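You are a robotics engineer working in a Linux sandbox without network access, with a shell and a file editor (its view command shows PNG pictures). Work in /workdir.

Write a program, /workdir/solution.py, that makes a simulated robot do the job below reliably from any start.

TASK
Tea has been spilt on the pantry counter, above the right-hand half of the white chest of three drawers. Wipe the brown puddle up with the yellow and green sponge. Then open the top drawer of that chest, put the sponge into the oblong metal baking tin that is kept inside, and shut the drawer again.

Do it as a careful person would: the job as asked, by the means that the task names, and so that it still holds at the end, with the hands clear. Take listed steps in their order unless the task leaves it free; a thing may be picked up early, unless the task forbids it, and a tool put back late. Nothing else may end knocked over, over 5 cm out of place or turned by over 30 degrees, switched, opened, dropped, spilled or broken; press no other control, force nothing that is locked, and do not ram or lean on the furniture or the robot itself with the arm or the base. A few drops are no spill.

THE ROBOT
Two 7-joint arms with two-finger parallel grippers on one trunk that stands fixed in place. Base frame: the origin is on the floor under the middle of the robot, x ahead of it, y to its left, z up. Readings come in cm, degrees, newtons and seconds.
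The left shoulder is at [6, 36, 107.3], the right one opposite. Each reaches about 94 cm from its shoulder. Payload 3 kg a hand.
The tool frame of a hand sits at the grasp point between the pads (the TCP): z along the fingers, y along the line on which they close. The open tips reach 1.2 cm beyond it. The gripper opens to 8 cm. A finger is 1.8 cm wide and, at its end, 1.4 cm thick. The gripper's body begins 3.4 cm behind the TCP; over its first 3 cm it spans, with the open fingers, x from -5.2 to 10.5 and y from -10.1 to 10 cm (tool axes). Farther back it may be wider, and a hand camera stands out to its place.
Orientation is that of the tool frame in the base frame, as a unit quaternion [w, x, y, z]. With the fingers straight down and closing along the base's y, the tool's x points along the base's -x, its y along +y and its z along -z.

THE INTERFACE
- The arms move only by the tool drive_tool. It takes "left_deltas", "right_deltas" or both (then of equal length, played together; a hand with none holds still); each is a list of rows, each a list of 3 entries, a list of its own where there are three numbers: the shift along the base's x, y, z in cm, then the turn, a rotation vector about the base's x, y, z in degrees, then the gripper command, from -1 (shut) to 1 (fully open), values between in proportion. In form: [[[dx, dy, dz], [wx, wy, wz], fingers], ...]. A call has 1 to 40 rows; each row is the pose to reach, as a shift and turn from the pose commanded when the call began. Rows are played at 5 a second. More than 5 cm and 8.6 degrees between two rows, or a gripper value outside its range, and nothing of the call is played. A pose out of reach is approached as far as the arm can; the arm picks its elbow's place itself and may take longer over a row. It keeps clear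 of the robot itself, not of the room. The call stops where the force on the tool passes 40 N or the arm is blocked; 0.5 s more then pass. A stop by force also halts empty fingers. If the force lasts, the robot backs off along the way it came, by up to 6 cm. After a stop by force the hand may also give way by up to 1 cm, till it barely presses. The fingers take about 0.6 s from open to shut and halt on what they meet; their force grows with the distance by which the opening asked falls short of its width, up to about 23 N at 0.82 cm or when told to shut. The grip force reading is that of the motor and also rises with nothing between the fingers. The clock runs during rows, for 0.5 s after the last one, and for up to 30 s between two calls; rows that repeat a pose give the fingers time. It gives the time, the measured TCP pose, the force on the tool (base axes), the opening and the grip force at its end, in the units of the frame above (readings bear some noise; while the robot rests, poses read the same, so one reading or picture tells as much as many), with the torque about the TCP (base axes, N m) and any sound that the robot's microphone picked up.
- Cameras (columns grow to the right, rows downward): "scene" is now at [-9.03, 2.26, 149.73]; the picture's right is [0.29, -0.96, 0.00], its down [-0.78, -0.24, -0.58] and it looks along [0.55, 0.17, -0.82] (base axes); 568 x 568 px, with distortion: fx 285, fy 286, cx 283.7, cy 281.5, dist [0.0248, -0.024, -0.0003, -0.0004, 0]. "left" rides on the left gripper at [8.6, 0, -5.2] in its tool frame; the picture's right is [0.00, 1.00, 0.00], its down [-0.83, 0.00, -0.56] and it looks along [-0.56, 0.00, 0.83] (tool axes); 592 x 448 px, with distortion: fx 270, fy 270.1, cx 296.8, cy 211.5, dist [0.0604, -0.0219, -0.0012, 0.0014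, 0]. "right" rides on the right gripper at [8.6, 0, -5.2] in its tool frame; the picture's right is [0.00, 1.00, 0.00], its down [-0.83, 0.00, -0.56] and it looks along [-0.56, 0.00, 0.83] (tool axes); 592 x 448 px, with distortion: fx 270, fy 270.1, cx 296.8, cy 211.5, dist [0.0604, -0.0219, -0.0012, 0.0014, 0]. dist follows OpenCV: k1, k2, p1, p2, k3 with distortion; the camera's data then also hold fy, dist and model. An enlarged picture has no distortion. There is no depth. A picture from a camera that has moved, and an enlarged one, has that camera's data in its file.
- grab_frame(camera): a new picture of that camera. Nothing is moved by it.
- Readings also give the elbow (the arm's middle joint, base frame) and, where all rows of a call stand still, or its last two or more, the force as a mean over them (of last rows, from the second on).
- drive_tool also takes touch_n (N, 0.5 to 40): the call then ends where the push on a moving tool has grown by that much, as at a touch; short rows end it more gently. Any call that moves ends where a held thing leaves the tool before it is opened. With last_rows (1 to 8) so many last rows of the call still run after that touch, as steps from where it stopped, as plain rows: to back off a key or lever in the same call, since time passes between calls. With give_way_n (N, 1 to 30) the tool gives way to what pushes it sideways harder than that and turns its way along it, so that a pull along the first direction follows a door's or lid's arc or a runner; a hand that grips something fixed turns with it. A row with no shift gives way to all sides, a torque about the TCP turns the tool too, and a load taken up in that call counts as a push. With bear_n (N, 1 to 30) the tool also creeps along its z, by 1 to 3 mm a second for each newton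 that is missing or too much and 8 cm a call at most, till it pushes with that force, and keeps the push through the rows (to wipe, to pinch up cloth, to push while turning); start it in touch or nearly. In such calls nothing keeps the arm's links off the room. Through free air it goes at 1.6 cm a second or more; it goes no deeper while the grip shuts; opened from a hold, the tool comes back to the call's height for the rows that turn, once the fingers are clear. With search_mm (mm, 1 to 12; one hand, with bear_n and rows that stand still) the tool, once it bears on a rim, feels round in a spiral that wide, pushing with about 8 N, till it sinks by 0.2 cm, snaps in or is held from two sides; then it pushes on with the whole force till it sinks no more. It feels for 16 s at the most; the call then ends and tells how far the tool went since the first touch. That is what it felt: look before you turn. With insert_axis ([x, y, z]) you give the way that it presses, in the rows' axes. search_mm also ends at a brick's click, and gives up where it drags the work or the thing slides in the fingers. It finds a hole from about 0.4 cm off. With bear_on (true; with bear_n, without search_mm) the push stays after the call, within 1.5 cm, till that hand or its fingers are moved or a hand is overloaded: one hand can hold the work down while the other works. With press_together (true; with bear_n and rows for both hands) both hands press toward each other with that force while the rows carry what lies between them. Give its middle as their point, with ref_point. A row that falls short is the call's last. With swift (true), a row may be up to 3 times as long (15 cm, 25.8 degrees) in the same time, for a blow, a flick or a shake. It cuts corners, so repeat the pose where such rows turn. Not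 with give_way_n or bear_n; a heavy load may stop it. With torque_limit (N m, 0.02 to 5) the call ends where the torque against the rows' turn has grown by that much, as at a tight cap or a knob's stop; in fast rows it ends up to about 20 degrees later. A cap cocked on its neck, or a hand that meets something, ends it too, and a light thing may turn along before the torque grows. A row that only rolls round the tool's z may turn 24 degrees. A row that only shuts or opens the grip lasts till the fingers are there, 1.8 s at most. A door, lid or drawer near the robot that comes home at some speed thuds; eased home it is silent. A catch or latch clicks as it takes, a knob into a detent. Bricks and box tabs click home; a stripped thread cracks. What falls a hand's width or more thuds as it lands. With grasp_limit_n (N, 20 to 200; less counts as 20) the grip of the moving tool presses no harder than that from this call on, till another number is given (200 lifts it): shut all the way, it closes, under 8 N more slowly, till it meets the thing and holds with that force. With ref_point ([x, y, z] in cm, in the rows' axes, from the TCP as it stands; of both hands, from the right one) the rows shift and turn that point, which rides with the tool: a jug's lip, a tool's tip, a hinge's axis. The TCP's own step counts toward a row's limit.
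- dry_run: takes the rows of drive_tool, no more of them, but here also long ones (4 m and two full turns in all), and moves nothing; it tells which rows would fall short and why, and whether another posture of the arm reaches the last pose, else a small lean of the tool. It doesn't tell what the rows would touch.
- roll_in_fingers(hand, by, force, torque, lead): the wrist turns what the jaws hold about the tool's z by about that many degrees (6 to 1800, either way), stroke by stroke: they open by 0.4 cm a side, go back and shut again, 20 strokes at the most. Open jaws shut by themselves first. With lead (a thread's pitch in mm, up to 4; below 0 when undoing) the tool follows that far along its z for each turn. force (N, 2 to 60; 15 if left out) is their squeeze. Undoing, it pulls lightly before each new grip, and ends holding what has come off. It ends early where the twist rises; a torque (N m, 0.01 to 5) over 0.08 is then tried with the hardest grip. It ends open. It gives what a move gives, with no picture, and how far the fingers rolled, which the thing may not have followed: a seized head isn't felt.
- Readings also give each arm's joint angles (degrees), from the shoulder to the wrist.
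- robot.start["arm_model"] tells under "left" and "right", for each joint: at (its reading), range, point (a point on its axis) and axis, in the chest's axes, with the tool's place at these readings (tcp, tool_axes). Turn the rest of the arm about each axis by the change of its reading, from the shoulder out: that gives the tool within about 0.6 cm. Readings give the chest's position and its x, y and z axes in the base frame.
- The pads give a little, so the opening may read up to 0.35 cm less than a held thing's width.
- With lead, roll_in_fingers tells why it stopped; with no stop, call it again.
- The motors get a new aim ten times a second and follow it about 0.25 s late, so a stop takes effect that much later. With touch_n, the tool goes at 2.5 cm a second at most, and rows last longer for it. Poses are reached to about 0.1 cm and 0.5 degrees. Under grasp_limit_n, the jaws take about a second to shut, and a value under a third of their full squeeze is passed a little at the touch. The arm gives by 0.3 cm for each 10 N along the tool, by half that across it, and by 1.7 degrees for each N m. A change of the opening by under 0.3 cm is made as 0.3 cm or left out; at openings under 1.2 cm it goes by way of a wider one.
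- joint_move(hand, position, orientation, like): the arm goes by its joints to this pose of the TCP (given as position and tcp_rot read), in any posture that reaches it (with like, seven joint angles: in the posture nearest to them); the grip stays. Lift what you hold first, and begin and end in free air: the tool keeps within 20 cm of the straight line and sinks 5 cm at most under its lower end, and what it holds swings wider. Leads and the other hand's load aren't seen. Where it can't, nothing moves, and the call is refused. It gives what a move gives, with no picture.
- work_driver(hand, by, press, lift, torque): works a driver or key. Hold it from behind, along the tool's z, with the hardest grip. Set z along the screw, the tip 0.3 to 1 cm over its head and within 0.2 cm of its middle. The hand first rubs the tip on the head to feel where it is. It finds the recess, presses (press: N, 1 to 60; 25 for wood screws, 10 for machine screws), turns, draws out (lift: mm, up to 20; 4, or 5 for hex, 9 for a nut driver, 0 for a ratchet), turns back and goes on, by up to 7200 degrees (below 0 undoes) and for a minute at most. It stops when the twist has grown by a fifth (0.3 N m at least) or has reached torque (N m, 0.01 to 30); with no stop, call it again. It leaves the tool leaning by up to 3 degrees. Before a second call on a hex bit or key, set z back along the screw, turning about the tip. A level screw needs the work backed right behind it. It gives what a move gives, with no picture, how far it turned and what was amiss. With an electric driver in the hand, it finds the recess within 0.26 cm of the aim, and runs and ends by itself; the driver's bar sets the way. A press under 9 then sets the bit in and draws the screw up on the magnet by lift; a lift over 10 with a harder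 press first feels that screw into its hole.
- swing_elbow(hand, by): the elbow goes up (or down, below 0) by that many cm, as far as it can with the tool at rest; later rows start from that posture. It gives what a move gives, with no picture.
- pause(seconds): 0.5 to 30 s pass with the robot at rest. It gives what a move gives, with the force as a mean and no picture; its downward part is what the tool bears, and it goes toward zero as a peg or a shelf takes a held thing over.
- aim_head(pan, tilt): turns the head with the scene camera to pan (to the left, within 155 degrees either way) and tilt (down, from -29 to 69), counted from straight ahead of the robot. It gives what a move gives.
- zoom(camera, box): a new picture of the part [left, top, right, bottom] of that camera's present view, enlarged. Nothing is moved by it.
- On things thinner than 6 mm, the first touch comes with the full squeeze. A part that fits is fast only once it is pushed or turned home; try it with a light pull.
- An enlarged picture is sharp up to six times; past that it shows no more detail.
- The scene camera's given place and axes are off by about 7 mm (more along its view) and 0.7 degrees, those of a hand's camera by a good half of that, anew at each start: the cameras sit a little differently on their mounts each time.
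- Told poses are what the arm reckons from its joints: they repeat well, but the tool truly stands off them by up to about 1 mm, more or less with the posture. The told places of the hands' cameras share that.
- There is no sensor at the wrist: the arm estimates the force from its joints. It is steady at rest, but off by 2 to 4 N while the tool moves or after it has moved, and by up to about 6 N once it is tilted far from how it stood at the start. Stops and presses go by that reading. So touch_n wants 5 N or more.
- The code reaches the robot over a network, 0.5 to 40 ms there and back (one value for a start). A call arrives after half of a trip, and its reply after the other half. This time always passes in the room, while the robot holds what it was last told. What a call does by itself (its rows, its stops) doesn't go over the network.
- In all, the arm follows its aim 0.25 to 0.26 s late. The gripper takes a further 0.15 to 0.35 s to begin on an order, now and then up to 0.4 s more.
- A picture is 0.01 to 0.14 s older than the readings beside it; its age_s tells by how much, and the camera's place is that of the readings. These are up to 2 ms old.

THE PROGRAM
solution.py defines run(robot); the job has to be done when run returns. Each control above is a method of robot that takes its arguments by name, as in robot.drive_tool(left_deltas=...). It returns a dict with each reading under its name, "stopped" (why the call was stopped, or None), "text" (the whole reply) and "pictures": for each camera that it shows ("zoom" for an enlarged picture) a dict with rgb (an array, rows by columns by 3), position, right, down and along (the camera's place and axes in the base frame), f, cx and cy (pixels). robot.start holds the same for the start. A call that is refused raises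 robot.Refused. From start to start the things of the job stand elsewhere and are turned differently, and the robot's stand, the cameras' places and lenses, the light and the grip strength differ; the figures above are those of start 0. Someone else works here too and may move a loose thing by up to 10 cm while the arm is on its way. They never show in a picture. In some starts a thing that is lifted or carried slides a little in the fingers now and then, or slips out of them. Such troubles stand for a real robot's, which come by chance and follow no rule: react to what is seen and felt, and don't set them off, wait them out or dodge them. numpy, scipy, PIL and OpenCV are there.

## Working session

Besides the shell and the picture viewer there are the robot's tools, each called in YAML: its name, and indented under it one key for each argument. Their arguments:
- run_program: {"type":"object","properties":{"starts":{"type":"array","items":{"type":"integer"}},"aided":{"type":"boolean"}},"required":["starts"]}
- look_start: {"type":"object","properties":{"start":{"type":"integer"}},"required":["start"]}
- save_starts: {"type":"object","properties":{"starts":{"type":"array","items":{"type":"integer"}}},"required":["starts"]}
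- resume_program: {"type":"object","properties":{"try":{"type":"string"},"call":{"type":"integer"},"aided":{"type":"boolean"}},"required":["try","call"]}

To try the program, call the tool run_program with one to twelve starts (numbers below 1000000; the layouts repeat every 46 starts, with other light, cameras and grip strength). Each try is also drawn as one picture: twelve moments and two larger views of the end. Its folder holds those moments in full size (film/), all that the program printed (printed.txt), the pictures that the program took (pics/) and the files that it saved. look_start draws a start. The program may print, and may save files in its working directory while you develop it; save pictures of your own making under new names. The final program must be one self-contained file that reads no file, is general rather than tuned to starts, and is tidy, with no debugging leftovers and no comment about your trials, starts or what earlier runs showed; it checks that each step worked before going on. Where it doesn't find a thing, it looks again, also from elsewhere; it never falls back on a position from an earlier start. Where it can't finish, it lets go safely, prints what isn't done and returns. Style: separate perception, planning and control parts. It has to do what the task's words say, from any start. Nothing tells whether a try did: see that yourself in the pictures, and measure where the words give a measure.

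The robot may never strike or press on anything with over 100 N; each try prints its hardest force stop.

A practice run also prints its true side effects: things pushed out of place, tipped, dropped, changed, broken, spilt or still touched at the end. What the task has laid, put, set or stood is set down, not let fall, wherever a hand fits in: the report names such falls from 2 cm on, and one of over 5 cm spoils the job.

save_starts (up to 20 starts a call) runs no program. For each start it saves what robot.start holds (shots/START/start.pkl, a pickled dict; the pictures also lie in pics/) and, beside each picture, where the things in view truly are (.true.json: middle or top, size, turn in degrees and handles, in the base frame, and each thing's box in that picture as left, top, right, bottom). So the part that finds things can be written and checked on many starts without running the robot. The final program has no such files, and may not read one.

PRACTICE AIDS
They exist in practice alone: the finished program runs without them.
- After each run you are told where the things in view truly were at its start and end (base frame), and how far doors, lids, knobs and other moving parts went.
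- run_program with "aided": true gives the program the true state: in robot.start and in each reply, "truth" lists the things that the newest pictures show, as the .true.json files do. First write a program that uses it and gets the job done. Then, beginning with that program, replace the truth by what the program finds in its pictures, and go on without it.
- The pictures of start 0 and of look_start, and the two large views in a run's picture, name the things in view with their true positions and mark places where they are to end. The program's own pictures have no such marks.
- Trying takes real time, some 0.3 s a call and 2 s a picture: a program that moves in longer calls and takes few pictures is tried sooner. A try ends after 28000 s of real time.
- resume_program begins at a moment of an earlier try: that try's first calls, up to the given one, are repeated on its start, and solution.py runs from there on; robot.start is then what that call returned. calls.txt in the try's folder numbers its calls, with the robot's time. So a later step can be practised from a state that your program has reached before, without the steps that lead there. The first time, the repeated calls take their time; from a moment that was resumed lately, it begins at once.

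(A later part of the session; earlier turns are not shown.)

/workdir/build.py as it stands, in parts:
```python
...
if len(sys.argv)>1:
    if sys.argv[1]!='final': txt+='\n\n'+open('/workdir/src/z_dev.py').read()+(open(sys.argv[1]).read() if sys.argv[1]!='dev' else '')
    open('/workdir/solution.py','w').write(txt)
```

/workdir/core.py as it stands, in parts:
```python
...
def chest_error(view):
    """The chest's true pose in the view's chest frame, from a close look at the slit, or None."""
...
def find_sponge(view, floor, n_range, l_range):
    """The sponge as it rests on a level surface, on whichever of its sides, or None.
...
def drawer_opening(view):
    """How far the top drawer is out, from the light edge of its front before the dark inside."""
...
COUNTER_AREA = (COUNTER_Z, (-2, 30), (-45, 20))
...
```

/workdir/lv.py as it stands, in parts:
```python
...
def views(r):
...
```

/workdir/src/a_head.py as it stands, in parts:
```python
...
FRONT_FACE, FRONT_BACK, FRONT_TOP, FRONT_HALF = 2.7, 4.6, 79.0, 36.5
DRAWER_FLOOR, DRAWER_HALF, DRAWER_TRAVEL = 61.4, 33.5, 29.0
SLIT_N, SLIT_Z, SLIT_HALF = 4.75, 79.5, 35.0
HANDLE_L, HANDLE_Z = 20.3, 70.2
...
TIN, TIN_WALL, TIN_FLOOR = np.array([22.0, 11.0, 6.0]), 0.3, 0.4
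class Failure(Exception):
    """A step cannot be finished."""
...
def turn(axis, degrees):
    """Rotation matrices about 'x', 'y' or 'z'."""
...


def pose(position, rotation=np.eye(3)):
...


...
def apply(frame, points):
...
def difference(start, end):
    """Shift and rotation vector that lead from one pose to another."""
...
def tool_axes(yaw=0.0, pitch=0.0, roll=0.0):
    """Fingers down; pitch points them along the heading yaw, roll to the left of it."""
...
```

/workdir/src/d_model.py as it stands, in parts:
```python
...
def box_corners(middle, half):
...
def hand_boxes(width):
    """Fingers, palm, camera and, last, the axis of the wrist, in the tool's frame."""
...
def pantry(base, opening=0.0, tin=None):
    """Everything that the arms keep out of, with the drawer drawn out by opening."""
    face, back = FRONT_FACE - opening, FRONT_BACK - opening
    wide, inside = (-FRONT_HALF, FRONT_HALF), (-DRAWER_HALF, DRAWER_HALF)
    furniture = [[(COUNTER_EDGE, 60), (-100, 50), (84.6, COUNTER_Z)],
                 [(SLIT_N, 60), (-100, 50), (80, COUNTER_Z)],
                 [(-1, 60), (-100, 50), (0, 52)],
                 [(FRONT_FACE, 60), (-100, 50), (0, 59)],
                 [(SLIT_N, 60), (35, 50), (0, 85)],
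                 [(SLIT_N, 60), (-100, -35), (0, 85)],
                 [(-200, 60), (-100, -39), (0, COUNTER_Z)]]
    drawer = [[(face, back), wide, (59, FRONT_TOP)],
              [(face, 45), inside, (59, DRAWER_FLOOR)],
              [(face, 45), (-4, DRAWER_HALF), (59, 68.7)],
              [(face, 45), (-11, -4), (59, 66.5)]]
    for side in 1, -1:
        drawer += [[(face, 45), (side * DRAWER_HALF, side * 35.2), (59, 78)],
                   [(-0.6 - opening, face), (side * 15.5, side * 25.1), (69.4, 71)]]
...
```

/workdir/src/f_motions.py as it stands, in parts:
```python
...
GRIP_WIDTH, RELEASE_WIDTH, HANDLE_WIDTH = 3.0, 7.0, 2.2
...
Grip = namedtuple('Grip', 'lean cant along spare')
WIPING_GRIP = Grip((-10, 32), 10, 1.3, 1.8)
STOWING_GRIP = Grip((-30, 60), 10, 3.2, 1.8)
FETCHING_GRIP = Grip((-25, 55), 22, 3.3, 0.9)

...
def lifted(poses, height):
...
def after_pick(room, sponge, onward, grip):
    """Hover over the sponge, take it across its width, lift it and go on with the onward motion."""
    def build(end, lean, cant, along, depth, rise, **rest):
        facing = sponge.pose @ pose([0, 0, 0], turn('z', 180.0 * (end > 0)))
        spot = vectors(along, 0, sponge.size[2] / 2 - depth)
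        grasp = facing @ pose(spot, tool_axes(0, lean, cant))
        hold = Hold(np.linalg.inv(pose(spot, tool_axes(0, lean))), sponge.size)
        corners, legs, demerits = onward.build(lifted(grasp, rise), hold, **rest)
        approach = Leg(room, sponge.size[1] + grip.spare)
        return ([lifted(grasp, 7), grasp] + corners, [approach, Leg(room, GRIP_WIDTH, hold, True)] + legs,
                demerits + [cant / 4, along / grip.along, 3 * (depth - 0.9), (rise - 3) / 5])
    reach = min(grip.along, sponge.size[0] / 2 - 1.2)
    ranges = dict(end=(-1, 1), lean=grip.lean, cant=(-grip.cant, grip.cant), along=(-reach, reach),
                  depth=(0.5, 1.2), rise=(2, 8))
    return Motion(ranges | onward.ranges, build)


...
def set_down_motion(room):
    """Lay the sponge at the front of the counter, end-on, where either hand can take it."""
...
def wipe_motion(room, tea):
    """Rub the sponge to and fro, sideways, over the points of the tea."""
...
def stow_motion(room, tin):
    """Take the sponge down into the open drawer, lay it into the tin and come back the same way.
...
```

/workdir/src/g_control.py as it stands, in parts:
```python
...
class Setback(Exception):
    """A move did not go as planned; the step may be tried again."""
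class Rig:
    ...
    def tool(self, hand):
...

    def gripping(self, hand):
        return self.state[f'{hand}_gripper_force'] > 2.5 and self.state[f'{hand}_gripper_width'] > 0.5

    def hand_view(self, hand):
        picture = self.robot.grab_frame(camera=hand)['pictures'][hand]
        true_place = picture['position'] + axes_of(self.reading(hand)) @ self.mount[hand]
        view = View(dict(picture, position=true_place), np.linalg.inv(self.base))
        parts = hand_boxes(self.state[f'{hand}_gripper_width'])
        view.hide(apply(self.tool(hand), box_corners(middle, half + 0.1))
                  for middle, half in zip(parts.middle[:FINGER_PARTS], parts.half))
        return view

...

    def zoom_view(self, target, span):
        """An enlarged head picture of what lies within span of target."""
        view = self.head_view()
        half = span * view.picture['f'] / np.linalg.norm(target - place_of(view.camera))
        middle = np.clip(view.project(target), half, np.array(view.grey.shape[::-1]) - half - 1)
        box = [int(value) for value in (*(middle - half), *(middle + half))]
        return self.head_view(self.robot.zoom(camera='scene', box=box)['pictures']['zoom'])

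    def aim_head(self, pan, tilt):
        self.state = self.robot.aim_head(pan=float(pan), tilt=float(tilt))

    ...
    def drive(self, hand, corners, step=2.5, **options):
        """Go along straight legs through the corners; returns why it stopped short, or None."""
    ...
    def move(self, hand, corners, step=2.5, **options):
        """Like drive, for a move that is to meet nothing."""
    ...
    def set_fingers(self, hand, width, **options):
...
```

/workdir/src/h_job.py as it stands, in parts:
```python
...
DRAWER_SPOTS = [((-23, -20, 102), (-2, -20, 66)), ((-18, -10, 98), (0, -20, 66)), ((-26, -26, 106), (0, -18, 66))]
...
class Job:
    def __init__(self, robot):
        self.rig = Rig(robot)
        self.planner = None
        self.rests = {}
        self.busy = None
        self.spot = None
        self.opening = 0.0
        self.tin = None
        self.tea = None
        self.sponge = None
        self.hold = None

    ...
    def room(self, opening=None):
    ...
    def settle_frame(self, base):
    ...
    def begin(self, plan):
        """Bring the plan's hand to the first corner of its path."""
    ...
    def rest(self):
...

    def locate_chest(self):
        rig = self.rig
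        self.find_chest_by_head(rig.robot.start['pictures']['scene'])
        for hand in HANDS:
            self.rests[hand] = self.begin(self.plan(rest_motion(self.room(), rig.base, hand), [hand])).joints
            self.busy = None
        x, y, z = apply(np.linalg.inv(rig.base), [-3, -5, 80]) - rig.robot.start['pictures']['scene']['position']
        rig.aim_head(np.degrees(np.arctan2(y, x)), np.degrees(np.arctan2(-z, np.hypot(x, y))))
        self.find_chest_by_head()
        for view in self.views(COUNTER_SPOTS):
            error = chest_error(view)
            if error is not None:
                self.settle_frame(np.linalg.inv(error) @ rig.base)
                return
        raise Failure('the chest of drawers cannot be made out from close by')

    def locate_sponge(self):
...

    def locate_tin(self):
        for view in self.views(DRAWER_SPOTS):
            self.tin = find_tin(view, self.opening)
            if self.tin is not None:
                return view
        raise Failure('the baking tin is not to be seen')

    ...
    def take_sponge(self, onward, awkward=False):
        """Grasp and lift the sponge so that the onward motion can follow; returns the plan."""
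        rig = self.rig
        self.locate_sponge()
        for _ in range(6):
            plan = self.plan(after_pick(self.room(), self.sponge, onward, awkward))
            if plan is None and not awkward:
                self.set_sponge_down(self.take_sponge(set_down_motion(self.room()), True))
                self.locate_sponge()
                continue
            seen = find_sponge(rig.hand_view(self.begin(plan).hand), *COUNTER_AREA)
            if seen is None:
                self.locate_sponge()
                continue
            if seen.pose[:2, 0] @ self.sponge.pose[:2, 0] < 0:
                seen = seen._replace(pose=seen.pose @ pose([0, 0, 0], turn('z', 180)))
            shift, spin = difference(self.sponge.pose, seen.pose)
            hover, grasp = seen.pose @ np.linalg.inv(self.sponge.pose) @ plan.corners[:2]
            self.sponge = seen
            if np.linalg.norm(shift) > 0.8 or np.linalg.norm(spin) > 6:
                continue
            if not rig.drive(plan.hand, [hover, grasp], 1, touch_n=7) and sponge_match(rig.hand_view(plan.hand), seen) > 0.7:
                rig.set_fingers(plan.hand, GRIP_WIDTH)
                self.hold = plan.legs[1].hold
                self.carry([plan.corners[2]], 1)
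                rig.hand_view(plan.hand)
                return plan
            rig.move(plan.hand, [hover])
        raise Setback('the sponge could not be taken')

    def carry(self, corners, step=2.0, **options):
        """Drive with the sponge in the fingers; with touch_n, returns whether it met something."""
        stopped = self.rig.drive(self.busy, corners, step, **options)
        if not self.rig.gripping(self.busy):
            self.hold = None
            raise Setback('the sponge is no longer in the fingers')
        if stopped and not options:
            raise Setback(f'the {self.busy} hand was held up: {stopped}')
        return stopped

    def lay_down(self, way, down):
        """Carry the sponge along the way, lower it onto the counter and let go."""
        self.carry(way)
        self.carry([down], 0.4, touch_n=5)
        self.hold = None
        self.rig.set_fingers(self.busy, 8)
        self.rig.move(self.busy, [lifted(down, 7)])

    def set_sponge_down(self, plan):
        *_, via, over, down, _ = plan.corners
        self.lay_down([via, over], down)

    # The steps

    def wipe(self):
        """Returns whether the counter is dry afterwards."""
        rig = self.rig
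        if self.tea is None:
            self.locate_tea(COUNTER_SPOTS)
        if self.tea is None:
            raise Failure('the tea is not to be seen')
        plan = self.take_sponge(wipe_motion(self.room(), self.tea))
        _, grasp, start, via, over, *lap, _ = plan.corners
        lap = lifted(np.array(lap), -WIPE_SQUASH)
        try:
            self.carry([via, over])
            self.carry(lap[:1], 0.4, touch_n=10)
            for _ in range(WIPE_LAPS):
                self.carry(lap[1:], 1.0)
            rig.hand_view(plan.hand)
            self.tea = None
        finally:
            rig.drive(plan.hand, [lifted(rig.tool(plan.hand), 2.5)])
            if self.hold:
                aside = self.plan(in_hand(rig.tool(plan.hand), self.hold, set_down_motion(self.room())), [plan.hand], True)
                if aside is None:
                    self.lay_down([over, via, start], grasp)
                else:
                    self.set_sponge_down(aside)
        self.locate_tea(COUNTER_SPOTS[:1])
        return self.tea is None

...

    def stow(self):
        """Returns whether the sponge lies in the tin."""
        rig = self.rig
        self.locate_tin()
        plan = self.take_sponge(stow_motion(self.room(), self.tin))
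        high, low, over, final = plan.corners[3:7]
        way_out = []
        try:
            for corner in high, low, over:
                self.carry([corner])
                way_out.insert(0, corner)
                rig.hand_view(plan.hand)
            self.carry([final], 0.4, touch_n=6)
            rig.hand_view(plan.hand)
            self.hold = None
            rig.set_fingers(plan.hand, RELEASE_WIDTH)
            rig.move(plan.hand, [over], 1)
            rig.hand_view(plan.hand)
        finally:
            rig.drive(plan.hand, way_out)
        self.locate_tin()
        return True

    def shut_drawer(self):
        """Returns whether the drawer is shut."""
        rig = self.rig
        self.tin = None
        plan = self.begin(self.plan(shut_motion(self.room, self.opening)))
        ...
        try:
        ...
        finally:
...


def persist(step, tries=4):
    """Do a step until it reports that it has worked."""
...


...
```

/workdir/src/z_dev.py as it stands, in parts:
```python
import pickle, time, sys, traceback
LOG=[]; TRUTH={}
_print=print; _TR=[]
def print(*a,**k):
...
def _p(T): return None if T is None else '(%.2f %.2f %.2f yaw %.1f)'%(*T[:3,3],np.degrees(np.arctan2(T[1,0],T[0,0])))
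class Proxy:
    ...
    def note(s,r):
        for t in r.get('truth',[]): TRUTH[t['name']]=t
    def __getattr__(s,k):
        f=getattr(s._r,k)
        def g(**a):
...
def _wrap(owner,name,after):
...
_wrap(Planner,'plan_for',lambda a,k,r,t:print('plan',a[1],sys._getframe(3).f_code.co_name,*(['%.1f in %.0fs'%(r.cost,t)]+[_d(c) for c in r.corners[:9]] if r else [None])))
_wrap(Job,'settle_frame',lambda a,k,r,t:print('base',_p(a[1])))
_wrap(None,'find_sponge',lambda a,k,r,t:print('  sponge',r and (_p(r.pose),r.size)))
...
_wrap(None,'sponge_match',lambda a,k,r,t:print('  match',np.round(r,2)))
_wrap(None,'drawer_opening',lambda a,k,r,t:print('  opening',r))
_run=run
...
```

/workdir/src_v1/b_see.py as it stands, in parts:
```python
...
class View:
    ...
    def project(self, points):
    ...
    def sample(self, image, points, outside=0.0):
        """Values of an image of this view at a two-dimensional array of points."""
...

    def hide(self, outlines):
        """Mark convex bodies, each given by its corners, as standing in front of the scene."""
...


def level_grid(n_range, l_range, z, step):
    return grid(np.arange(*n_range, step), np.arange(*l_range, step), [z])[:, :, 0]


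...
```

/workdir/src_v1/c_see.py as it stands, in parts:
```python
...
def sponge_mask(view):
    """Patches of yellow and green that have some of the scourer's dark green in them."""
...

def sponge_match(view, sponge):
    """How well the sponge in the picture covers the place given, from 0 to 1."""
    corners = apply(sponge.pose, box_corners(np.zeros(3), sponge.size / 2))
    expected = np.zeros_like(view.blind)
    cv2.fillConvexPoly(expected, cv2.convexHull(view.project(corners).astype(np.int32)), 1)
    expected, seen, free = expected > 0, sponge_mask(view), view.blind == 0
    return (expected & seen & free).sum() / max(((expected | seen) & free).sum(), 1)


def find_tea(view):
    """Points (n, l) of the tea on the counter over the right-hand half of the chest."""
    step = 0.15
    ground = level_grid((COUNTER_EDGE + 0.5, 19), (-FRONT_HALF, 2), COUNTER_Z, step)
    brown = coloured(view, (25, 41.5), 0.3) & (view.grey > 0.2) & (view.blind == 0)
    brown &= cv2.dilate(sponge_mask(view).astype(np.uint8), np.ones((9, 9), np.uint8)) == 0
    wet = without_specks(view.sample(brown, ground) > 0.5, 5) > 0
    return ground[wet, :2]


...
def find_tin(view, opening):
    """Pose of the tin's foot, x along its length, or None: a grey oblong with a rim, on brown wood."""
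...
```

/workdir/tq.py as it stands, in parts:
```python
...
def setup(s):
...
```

View /workdir/v/a.png

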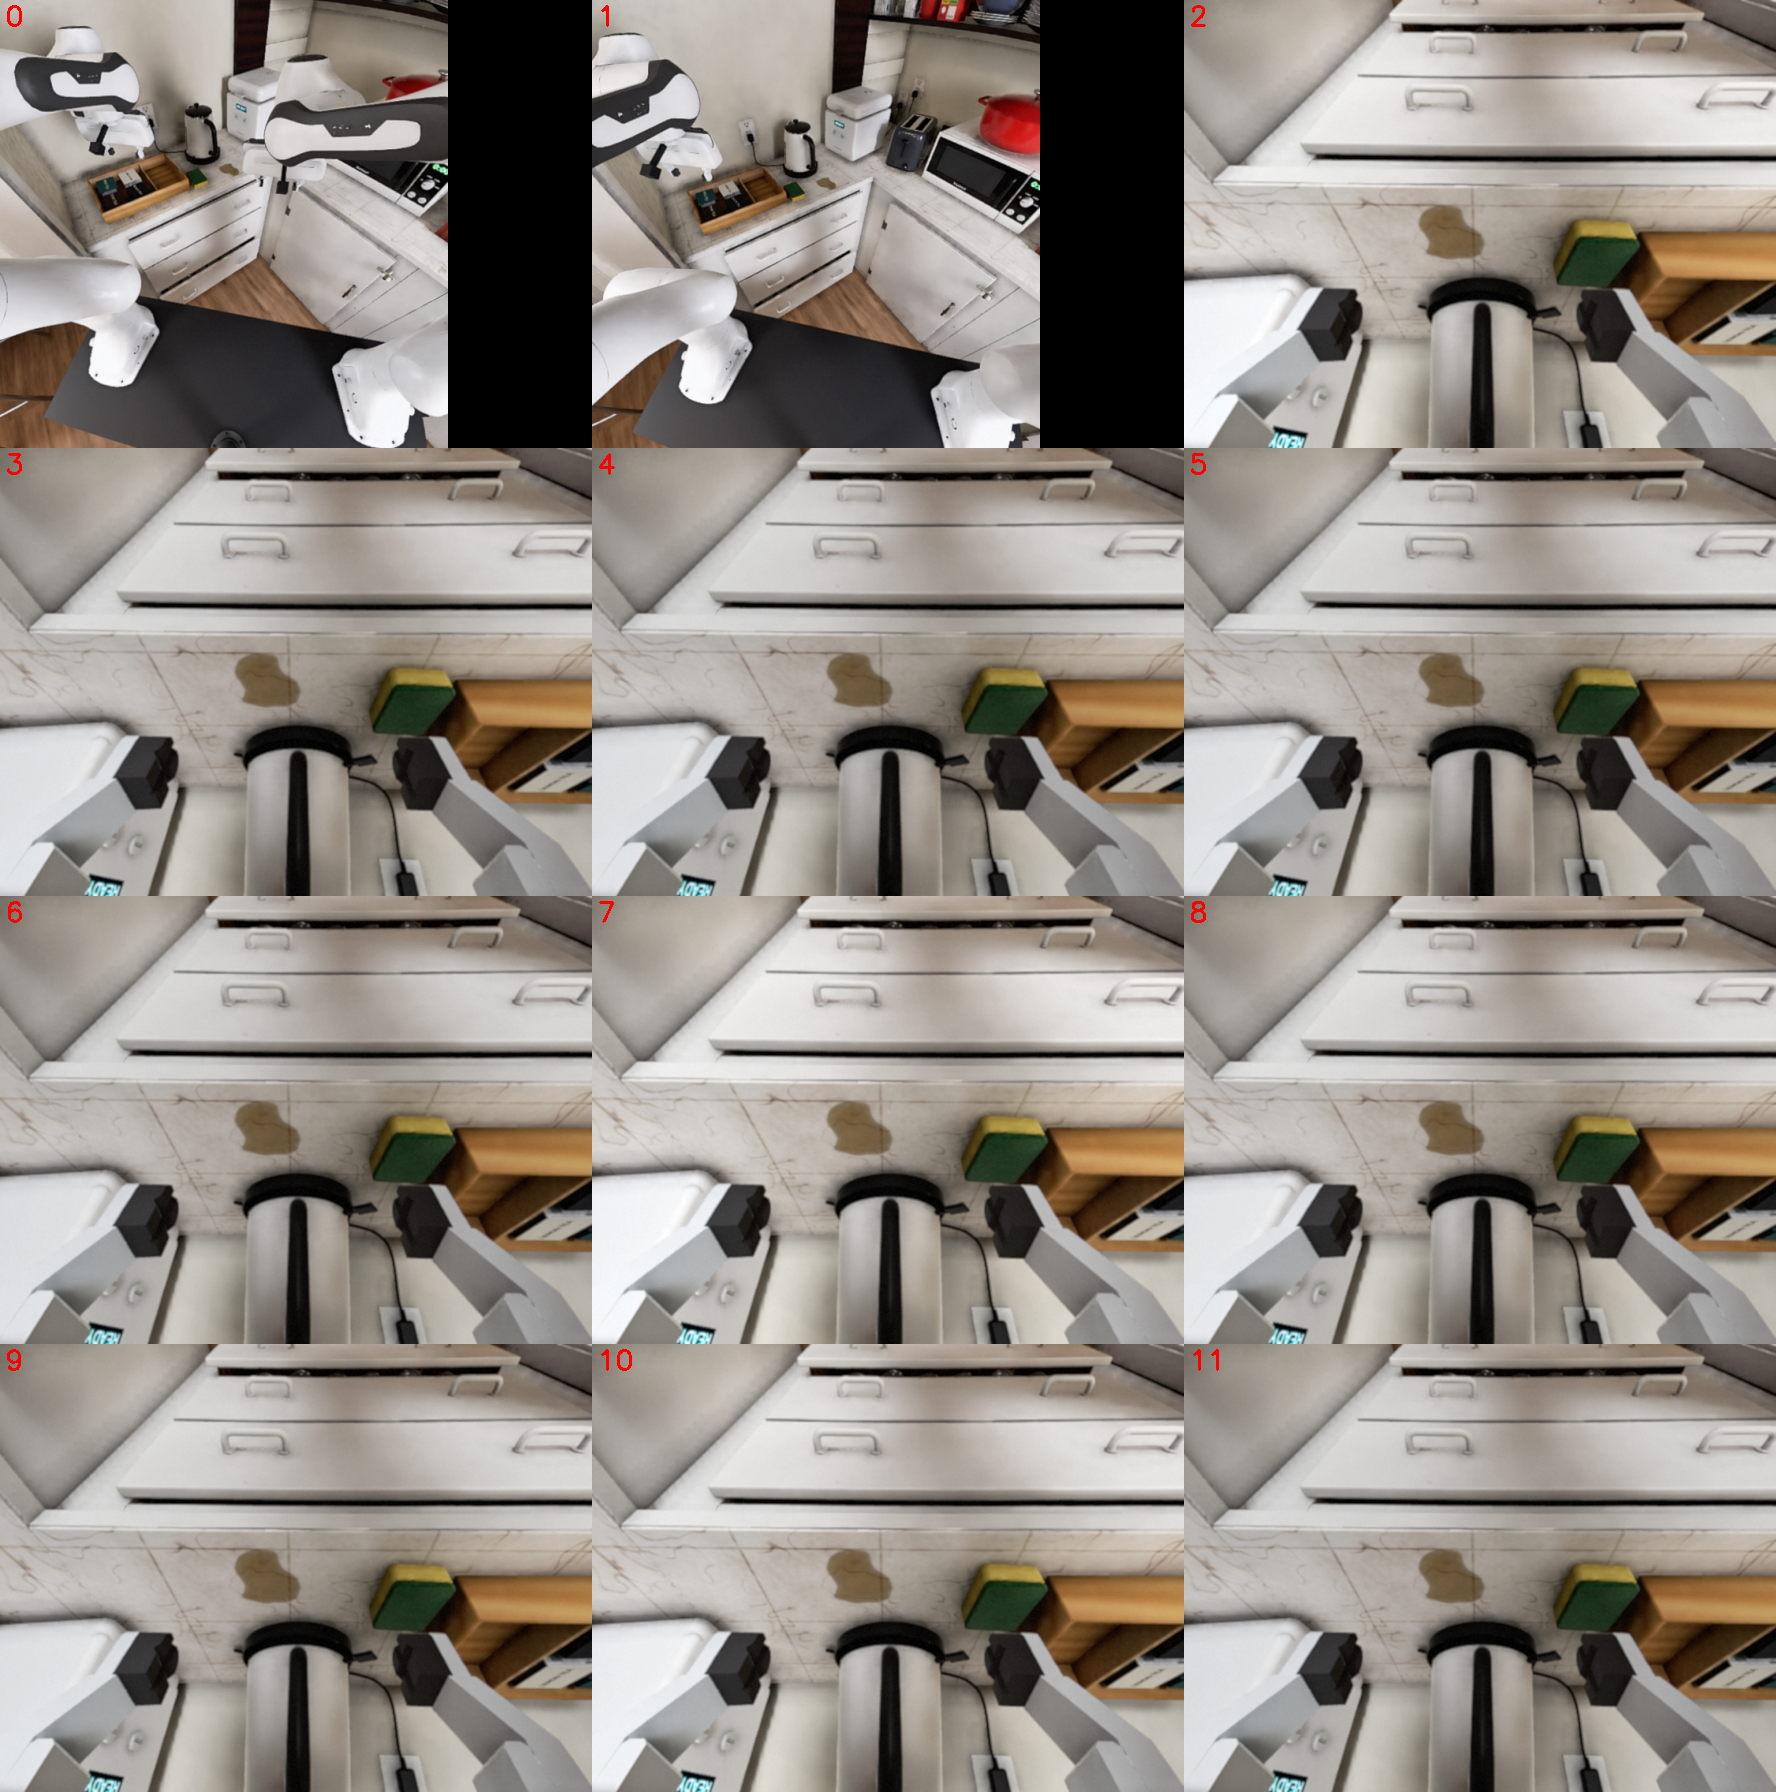

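```bash
cd /workdir; export OMP_NUM_THREADS=1; cat tp.py | head -30; cat > cal.py <<'E'
from lv import *
from tq import load,truth,setup
import sys,re
def yaw(T): return np.degrees(np.arctan2(T[1,0],T[0,0]))
for r in sys.argv[1:]:
  for d in sorted(glob.glob(f'runs/{r}_*')):
    d=d[5:]; s=int(d.split('start')[1])%46
    S,base,arms,P,q,sp,tin=setup(s)
    V=[v for v in views(d) if v.e['hand']]
    if not V: continue
    v=V[0]; est=v.e['base']; 
    cam=np.linalg.inv(est)@v.camera   # in robot frame
    out=d
    err=chest_error(v); b=np.linalg.inv(err)@est
    E=b@np.linalg.inv(base)  # true chest coords -> estimated coords
    out+=' frame err at (3,-20): %s yaw %.2f'%((apply(E,[3,-20,80])-[3,-20,80])[:2].round(2),yaw(E))
    v.camera=base@cam
    f=find_sponge(v,*COUNTER_AREA)
    if f: out+=' | sponge err (true frame) %s'%((f.pose-sp.pose)[:2,3].round(2))
    out+=' | opening %s'%np.round(drawer_opening(v),2)
    print(out)
E
python3 cal.py 015 016 017
```

```text
from core import *
import pickle,time,json,glob
from devlib import R_of
from kin import STANDS
def load(s): return pickle.load(open(f'shots/{s}/start.pkl','rb'))
def truth(s):
    T={}
    for f in glob.glob(f'shots/{s}/pics/*.true.json'):
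        for t in json.load(open(f))['things']: T[t['name']]=t
    return T,true_chest(T)
def true_chest(T):
    d=T['top pantry drawer']; ang=np.degrees(np.arctan2(-d['axis'][1],-d['axis'][0])); hm=np.mean(d['handles'],0)*[1,1,0]
    return pose(hm-np.array(d['axis'])/np.linalg.norm(d['axis'])*d['now'],turn('z',ang))
def show(E): return 'n %5.2f l %5.2f yaw %5.2f'%(E[0,3],E[1,3],np.degrees(np.arctan2(E[1,0],E[0,0])))
def tool(S,h): return pose(S[h+'_position'],R_of(S[h+'_tcp_rot']))
def hand_view(S,h,frame,cal=True):
    T=tool(S,h); p=S['pictures'][h]; e=mount_error(View(p,T))*cal
    v=View(dict(p,position=p['position']+axes_of(T)@e),frame)
    return v
if __name__=='__main__':
    out=[]
    for s in range(34):
        S=load(s); T,C=truth(s); t=time.time()
        c=find_chest(View(S['pictures']['scene'])); t=time.time()-t
        if c is None: print(s,'none'); continue
        line='%2d %.1fs head %s'%(s,t,show(np.linalg.inv(C)@c))
        for h in('right','left'):
            e=chest_error(hand_view(S,h,c))
            line+=' | '+(show(np.linalg.inv(C)@c@e) if e is not None else '-'*24)
            if e is not None and h=='right': E=np.linalg.inv(C)@c@e; out.append([E[0,3],E[1,3],np.degrees(np.arctan2(E[1,0],E[0,0]))])
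015_start3 frame err at (3,-20): [-0.05 -0.19] yaw 0.47 | sponge err (true frame) [-0.06  0.08] | opening -0.2
015_start5 frame err at (3,-20): [-0.22  0.4 ] yaw -0.03 | sponge err (true frame) [-0.01  0.  ] | opening -0.1
016_start5 frame err at (3,-20): [-0.22  0.4 ] yaw 0.01 | sponge err (true frame) [0.07 0.  ] | opening -0.2
017_start0 frame err at (3,-20): [-0.17  0.4 ] yaw -0.48 | sponge err (true frame) [-0.22 -0.13] | opening 0.0
017_start1 frame err at (3,-20): [-0.07  0.24] yaw 0.20 | sponge err (true frame) [-0.17 -0.2 ] | opening 0.0
017_start2 frame err at (3,-20): [0.09 0.51] yaw -0.15 | sponge err (true frame) [-0.36 -0.34] | opening 0.2
017_start3 frame err at (3,-20): [-0.01 -0.19] yaw 0.45 | sponge err (true frame) [-0.12  0.05] | opening -0.1
017_start4 frame err at (3,-20): [-0.    0.24] yaw -0.39 | sponge err (true frame) [-0.48 -0.14] | opening 0.1
017_start6 frame err at (3,-20): [-0.28  0.37] yaw 0.32 | sponge err (true frame) [ 0.03 -0.22] | opening -0.3
017_start7 frame err at (3,-20): [-0.38  0.34] yaw 0.31 | sponge err (true frame) [0.52 0.26] | opening -0.5
017_start8 frame err at (3,-20): [-0.24  0.16] yaw 0.01 | sponge err (true frame) [0.15 0.25] | opening -0.1
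```

```bash
cd /workdir; export OMP_NUM_THREADS=1; grep -n "view\|match" runs/017_start3/trace.txt | tr '\n' ';' | cut -c1-1200; python3 lv.py 017_start3 5 7 8 14 15 16 17 19 21
```

```text
1:  view 0 #0 None find_chest_by_head;9:  view 1 #7 None find_chest_by_head;11:plan right views 0.5 in 0s (-5.6 -14.0 104.8|0.22 -0.00 -0.98|-0) (-5.6 -14.0 104.8|0.22 -0.00 -0.98|-0);14:  view 2 #11 right views;16:  view 3 #12 right views;18:  view 4 #13 right views;25:  view 5 #19 left take_sponge;28:  view 6 #21 left take_sponge;29:  match 0.91;33:  view 7 #25 left take_sponge;39:  view 8 #31 left wipe;46:plan left views 0.0 in 0s (-5.5 -13.9 104.7|0.21 -0.00 -0.98|-0) (-5.5 -13.9 104.7|0.21 -0.00 -0.98|-0);49:  view 9 #39 left views;62:plan left views 0.4 in 0s (-14.8 -20.1 96.2|-0.06 0.00 -1.00|-1) (-14.8 -20.1 96.2|-0.06 0.00 -1.00|-1);65:  view 10 #54 left views;67:  view 11 #55 left views;69:plan left views 0.0 in 0s (-5.5 -14.1 104.8|0.21 -0.00 -0.98|-0) (-5.5 -14.1 104.8|0.21 -0.00 -0.98|-0);72:  view 12 #58 left views;77:  view 13 #61 left take_sponge;80:  view 14 #63 left take_sponge;81:  match 0.81;86:  view 15 #68 left take_sponge;88:  view 16 #70 left stow;90:  view 17 #72 left stow;92:  view 18 #74 left stow;94:  view 19 #76 left stow;97:  view 20 #79 left stow;99:plan left views 0.0 in 0s (-14.8 -20.0 96.2|-0.06 -0.00 -1.00|0) (-14.8 -20.0 96.2|-0.06 -0.00 -1.00|0)
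```

View /workdir/v/a.png

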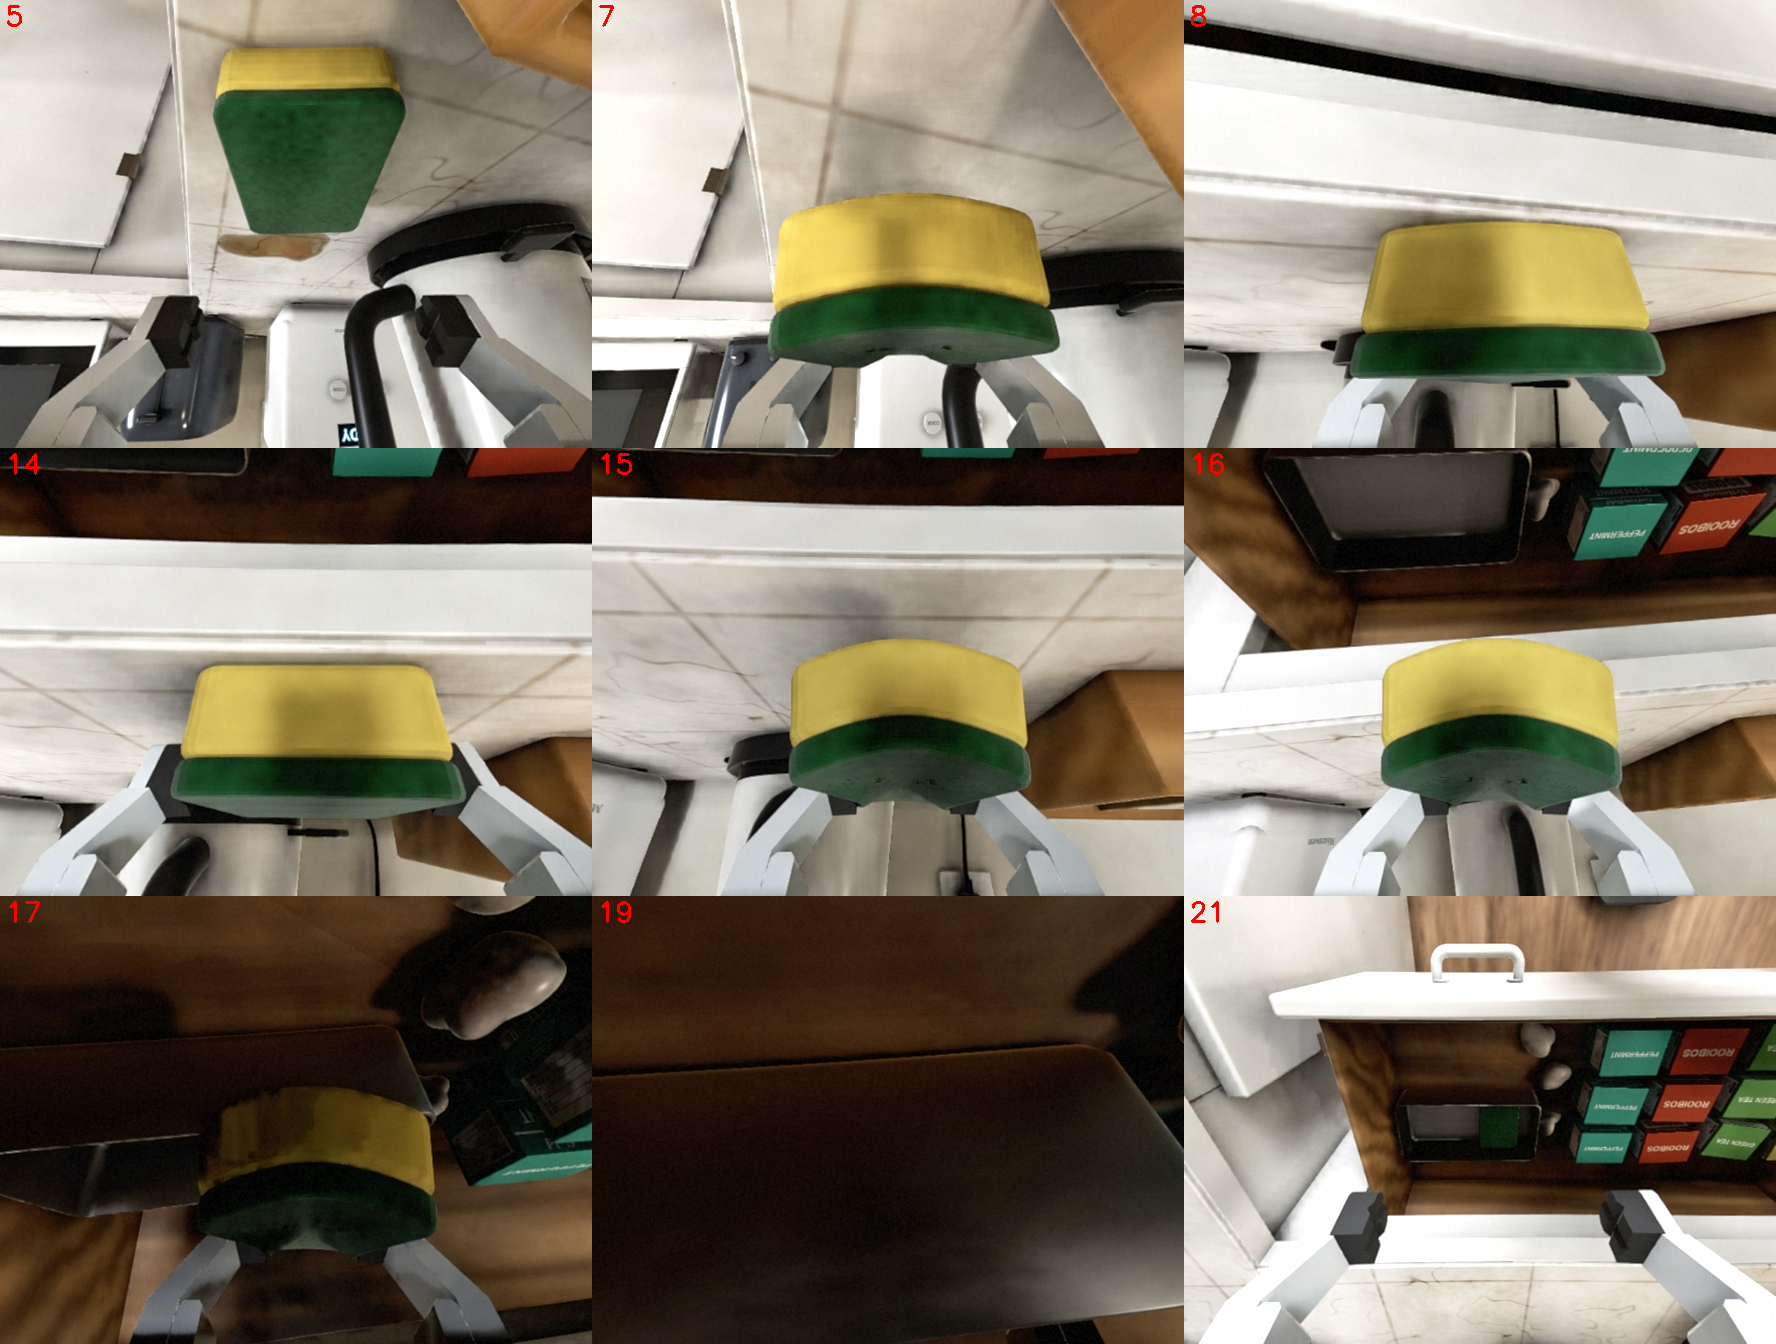

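```bash
cd /workdir; export OMP_NUM_THREADS=1; cp -r src src_v2; python3 - <<'E'
def sub(p,pairs):
    s=open(p).read()
    for a,b in pairs:
        if isinstance(a,tuple): a=s[s.index(a[0]):(s.index(a[1],s.index(a[0])) if a[1] else None)]
        assert a in s,a
        s=s.replace(a,b)
    open(p,'w').write(s)
sub('src/a_head.py',[("SLIT_N, SLIT_Z, SLIT_HALF = 4.75, 79.5, 35.0","SLIT_N, SLIT_Z, SLIT_HALF = 4.9, 79.5, 35.2")])
sub('src/d_model.py',[("[(SLIT_N, 60), (-100, 50), (80","[(FRONT_BACK, 60), (-100, 50), (80"),("[(SLIT_N, 60), (35","[(FRONT_BACK, 60), (35"),("[(SLIT_N, 60), (-100, -35)","[(FRONT_BACK, 60), (-100, -35)")])
sub('src/c_see.py',[(("def sponge_match","def find_tea"),'''def sponge_match(view, sponge):
    """How well the sponge in the picture covers the place given, from 0 to 1."""
    expected = view.outline(apply(sponge.pose, box_corners(np.zeros(3), sponge.size / 2)))
    seen, free = sponge_mask(view), view.blind == 0
    return (expected & seen & free).sum() / max(((expected | seen) & free).sum(), 1)


def sponge_in_tin(view, tin):
    """Whether the sponge shows within the tin's rim and nowhere juts out over it."""
    plane = level_grid((-15, 15), (-10, 10), TIN[2], 0.2)
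    area = 0.2 ** 2 * view.sample(sponge_mask(view), apply(tin, plane))
    within = (np.abs(plane[..., :2]) < TIN[:2] / 2 + 0.5).all(-1)
    return area[within].sum() > 12 and area[~within].sum() < 5


''')])
sub('src/b_see.py',[(("    def hide(self","def level_grid"),'''    def outline(self, corners):
        """Mask of the pixels that a convex body with these corners covers."""
        hull = cv2.convexHull(self.project(corners).astype(np.int32))
        return cv2.fillConvexPoly(np.zeros_like(self.blind), hull, 1) > 0

    def hide(self, bodies):
        """Mark convex bodies, each given by its corners, as standing in front of the scene."""
        for corners in bodies:
            self.blind[self.outline(corners)] = 1


''')])
sub('src/f_motions.py',[("        return ([lifted(grasp, 7), grasp] + corners,","        hover = lifted(facing @ pose(spot, tool_axes(0, np.minimum(lean, 15), cant)), 7)\n        return ([hover, grasp] + corners,"),
 ("FETCHING_GRIP = Grip((-25, 55), 22, 3.3, 0.9)","FETCHING_GRIP = Grip((-30, 60), 22, 3.5, 0.9)"),("sponge.size[0] / 2 - 1.2)\n    ranges","sponge.size[0] / 2 - 1.0)\n    ranges")])
sub('src/g_control.py',[(("    def zoom_view","    def aim_head"),"")])
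sub('src/h_job.py',[(("    def locate_tin","    def carry"),'''    def look_into_tin(self):
        """Note where the tin is; returns whether the sponge lies in it."""
        for view in self.views(DRAWER_SPOTS):
            self.tin = find_tin(view, self.opening)
            if self.tin is not None:
                return sponge_in_tin(view, self.tin)
        raise Failure('the baking tin is not to be seen')

    # Handling the sponge

    def take_sponge(self, onward, grip):
        """Grasp and lift the sponge so that the onward motion can follow; returns the plan."""
        self.locate_sponge()
        may_shift = grip is not FETCHING_GRIP
        for _ in range(5):
            plan = self.plan(after_pick(self.room(), self.sponge, onward, grip))
            if plan is not None:
                if self.grasp(self.begin(plan)):
                    return plan
            elif may_shift:
                may_shift = False
                self.set_sponge_down(self.take_sponge(set_down_motion(self.room()), FETCHING_GRIP))
                self.locate_sponge()
        raise Setback('the sponge could not be taken')

    def grasp(self, plan):
        """From the hover, take the sponge if it still lies where the plan has it; returns whether it did."""
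        rig, planned = self.rig, self.sponge
        seen = find_sponge(rig.hand_view(plan.hand), *COUNTER_AREA)
        if seen is not None:
            flip = 180 * (seen.pose[:2, 0] @ planned.pose[:2, 0] < 0)
            self.sponge = seen._replace(pose=seen.pose @ pose([0, 0, 0], turn('z', flip)))
            shift, spin = difference(planned.pose, self.sponge.pose)
            if np.linalg.norm(shift) > 1.0 or np.linalg.norm(spin) > 7:
                return False
            hover, grasp = self.sponge.pose @ np.linalg.inv(planned.pose) @ plan.corners[:2]
            touched = rig.drive(plan.hand, [hover, grasp], 1, touch_n=7)
            if not touched and sponge_match(rig.hand_view(plan.hand), seen) > 0.55:
                rig.set_fingers(plan.hand, GRIP_WIDTH)
                self.hold = plan.legs[1].hold
                self.carry([plan.corners[2]], 1)
                return True
            rig.move(plan.hand, [hover])
        self.locate_sponge()
        return False

'''),
(("    def carry","    # The steps"),'''    def carry(self, corners, step=2.0, **options):
        """Drive with the sponge in the fingers; with touch_n, returns whether it met something."""
        stopped = self.rig.drive(self.busy, corners, step, **options)
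        if not self.rig.gripping(self.busy):
            self.hold = None
            raise Setback('the sponge is no longer in the fingers')
        if stopped and not options:
            raise Setback(f'the {self.busy} hand was held up: {stopped}')
        return stopped

    def lay_down(self, way, down):
        """Carry the sponge along the way, lower it onto the counter and let go."""
        self.carry(way)
        self.carry([down], 0.4, touch_n=5)
        self.hold = None
        self.rig.set_fingers(self.busy, 8)
        self.rig.move(self.busy, [lifted(down, 7)])

    def set_sponge_down(self, plan):
        *_, via, over, down, _ = plan.corners
        self.lay_down([via, over], down)

    def let_go_in_tin(self):
        """Open the fingers; where the tin's walls stop them, do it from a little higher up."""
        rig, hand = self.rig, self.busy
        self.hold = None
        for _ in range(3):
            rig.set_fingers(hand, RELEASE_WIDTH)
            if rig.finger_gap(hand) > RELEASE_WIDTH - 0.3:
                return
            rig.set_fingers(hand, rig.finger_gap(hand) - 0.8)
            rig.move(hand, [lifted(rig.tool(hand), 0.6)])

'''),
("plan = self.take_sponge(wipe_motion(self.room(), self.tea))","plan = self.take_sponge(wipe_motion(self.room(), self.tea), WIPING_GRIP)"),
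("            rig.hand_view(plan.hand)\n            self.tea = None","            self.tea = None"),
(("    def stow(self)","    def shut_drawer"),'''    def stow(self):
        """Returns whether the sponge lies in the tin."""
        rig = self.rig
        if self.look_into_tin():
            return True
        plan = self.take_sponge(stow_motion(self.room(), self.tin), STOWING_GRIP)
        _, grasp, start, high, low, over, final = plan.corners[:7]
        way_out = []
        try:
            self.carry([high])
            rig.hand_view(plan.hand)
            for last, corner in (high, low), (low, over):
                way_out.insert(0, last)
                if self.carry([corner], 1, touch_n=9):
                    raise Setback('the hand met something in the drawer')
            way_out.insert(0, over)
            self.carry([final], 0.4, touch_n=6)
            if rig.tool(plan.hand)[2, 3] > final[2, 3] + 1:
                raise Setback('the sponge does not go down into the tin')
            self.let_go_in_tin()
        finally:
            rig.drive(plan.hand, way_out or [rig.tool(plan.hand)], 1.5)
            if self.hold:
                self.lay_down([start], grasp)
        return self.look_into_tin()

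'''),
(("def persist",None),'''def persist(step, tries=5):
    """Do a step until it reports that it has worked."""
    for _ in range(tries):
        try:
            if step():
                return
        except Setback as setback:
            print(f'Setback: {setback}.')
    raise Failure('several tries came to nothing')


def run(robot):
    job = Job(robot)
    steps = {'find the chest of drawers': job.locate_chest,
             'wipe up the tea': job.wipe,
             'open the drawer': job.open_drawer,
             'put the sponge into the tin': job.stow,
             'shut the drawer': job.shut_drawer}
    undone = []
    for name, step in steps.items():
        if undone and not (step == job.shut_drawer and job.opening > 0):
            undone.append(name)
            continue
        try:
            persist(step)
        except (Failure, robot.Refused) as reason:
            undone.append(f'{name} ({reason})')
    try:
        job.rest()
    except (Setback, robot.Refused) as reason:
        undone.append(f'draw the hand back ({reason})')
    print(f"Not done: {'; '.join(undone)}." if undone else 'Done.')
'''),
("                self.settle_frame(np.linalg.inv(error) @ rig.base)\n                return\n","                self.settle_frame(np.linalg.inv(error) @ rig.base)\n                return True\n"),
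("    def locate_chest(self):\n","    def locate_chest(self):\n        \"\"\"Fix the chest's frame, roughly by the head and then closely by a hand's camera.\"\"\"\n"),
])
sub('src/g_control.py',[('''    def gripping(self, hand):
        return self.state[f'{hand}_gripper_force'] > 2.5 and self.state[f'{hand}_gripper_width'] > 0.5
''','''    def finger_gap(self, hand):
        return self.state[f'{hand}_gripper_width']

    def gripping(self, hand):
        return self.state[f'{hand}_gripper_force'] > 2.5 and self.finger_gap(hand) > 0.5
'''),("hand_boxes(self.state[f'{hand}_gripper_width'])","hand_boxes(self.finger_gap(hand))")])
sub('src/z_dev.py',[("_wrap(None,'drawer_opening'","_wrap(None,'sponge_in_tin',lambda a,k,r,t:print('  in tin',r))\n_wrap(None,'drawer_opening'"),
("        for t in r.get('truth',[]): TRUTH[t['name']]=t","""        for t in r.get('truth',[]):
            o=TRUTH.get(t['name']); TRUTH[t['name']]=t
            if o and t['name'] in('sponge','loaf pan') and np.linalg.norm(np.subtract(o['centre'],t['centre']))>0.5: print('  TRUTH',t['name'],'#%d'%s.n,apply(BASE[0],t['centre']).round(1))"""),
("LOG=[]; TRUTH={}","LOG=[]; TRUTH={}; BASE=[np.eye(4)]"),
("lambda a,k,r,t:print('base',_p(a[1]))","lambda a,k,r,t:(BASE.__setitem__(0,a[1]),print('base',_p(a[1])))")])
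E
python3 build.py dev; python3 diag.py fetch 7 left right | cut -c1-260
```

```text
    {'end': 0.5, 'lean': 60.0, 'cant': 0.5, 'along': -3.5, 'depth': 0.8, 'rise': 4.3, 'via_n': 8.8, 'via_l': -10.1, 'n': 8.7, 'l': -6.4, 'yaw': 4.3} INFEASIBLE
left 122.1 in 3s [-101.  -23.  112.  126.   14.   37.   44.] fall 32.7
    leg 0 (8.5 -1.0 89.9) z=(0.86 -0.05 -0.50) head -4 fing -0.2 hand 2.0 3.4 2.6 2.9 1.1 3.2 load inf arm 8.3(12) slack 31(j2) str 46.6
    leg 1 (8.5 -1.0 94.2) z=(0.86 -0.05 -0.50) head -4 fing 0.8 hand 2.1 3.4 2.6 2.9 1.1 3.2 load 1.5 arm 7.3(12) slack 31(j2) str 40.9
    leg 2 (5.3 -9.9 94.2) z=(0.86 -0.05 -0.50) head -4 fing 1.2 hand 4.0 7.4 4.7 5.1 2.4 3.2 load 1.3 arm 7.2(11) slack 29(j2) str 47.8
    leg 3 (5.2 -6.6 91.9) z=(0.86 0.06 -0.50) head 4 fing 2.9 hand 4.6 6.3 6.3 6.7 4.3 3.2 load 1.3 arm 6.7(14) slack 26(j2) str 47.8
    leg 4 (5.2 -6.6 89.9) z=(0.86 0.06 -0.50) head 4 fing 0.9 hand 2.6 5.3 4.3 5.7 4.3 3.2 load 1.5 arm 6.7(14) slack 25(j2) str 47.2
    leg 5 (5.2 -6.6 96.9) z=(0.86 0.06 -0.50) head 4 fing 0.9 hand 2.6 5.3 4.3 5.7 4.3 3.2 load inf arm 6.0(14) slack 25(j2) str 47.2
    {'end': 0.7, 'lean': 60.0, 'cant': 1.4, 'along': -3.5, 'depth': 0.9, 'rise': 2.0, 'via_n': 6.3, 'via_l': -6.0, 'n': 8.1, 'l': -7.6, 'yaw': -0.7} INFEASIBLE
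right 168.0 in 3s [-108.  -76.  109.   43.   70.   73.  -10.] fall 32.7
    leg 0 (8.5 -1.0 89.8) z=(0.87 -0.04 -0.50) head -4 fing -0.2 hand 2.1 3.6 2.7 2.9 1.1 3.2 load inf arm 9.7(12) slack 20(j2) str 70.8
    leg 1 (8.5 -1.0 91.8) z=(0.87 -0.04 -0.50) head -4 fing 0.8 hand 2.2 3.6 2.7 2.9 1.1 3.2 load 1.5 arm 9.5(12) slack 20(j2) str 63.4
    leg 2 (2.8 -5.8 91.8) z=(0.87 -0.04 -0.50) head -4 fing 0.9 hand 3.0 5.5 3.6 3.9 1.3 3.2 load 1.3 arm 6.1(12) slack 23(j2) str 63.0
    leg 3 (4.6 -7.6 91.8) z=(0.87 -0.01 -0.50) head -1 fing 2.8 hand 4.4 7.4 6.3 7.3 5.1 3.2 load 1.3 arm 6.1(14) slack 25(j5) str 59.2
    leg 4 (4.6 -7.6 89.8) z=(0.87 -0.01 -0.50) head -1 fing 0.9 hand 3.0 6.4 4.3 6.3 5.1 3.2 load 1.5 arm 8.4(14) slack 23(j5) str 59.6
    leg 5 (4.6 -7.6 96.8) z=(0.87 -0.01 -0.50) head -1 fing 0.9 hand 3.0 6.4 4.3 6.3 5.1 3.2 load inf arm 7.9(14) slack 23(j5) str 59.6
```

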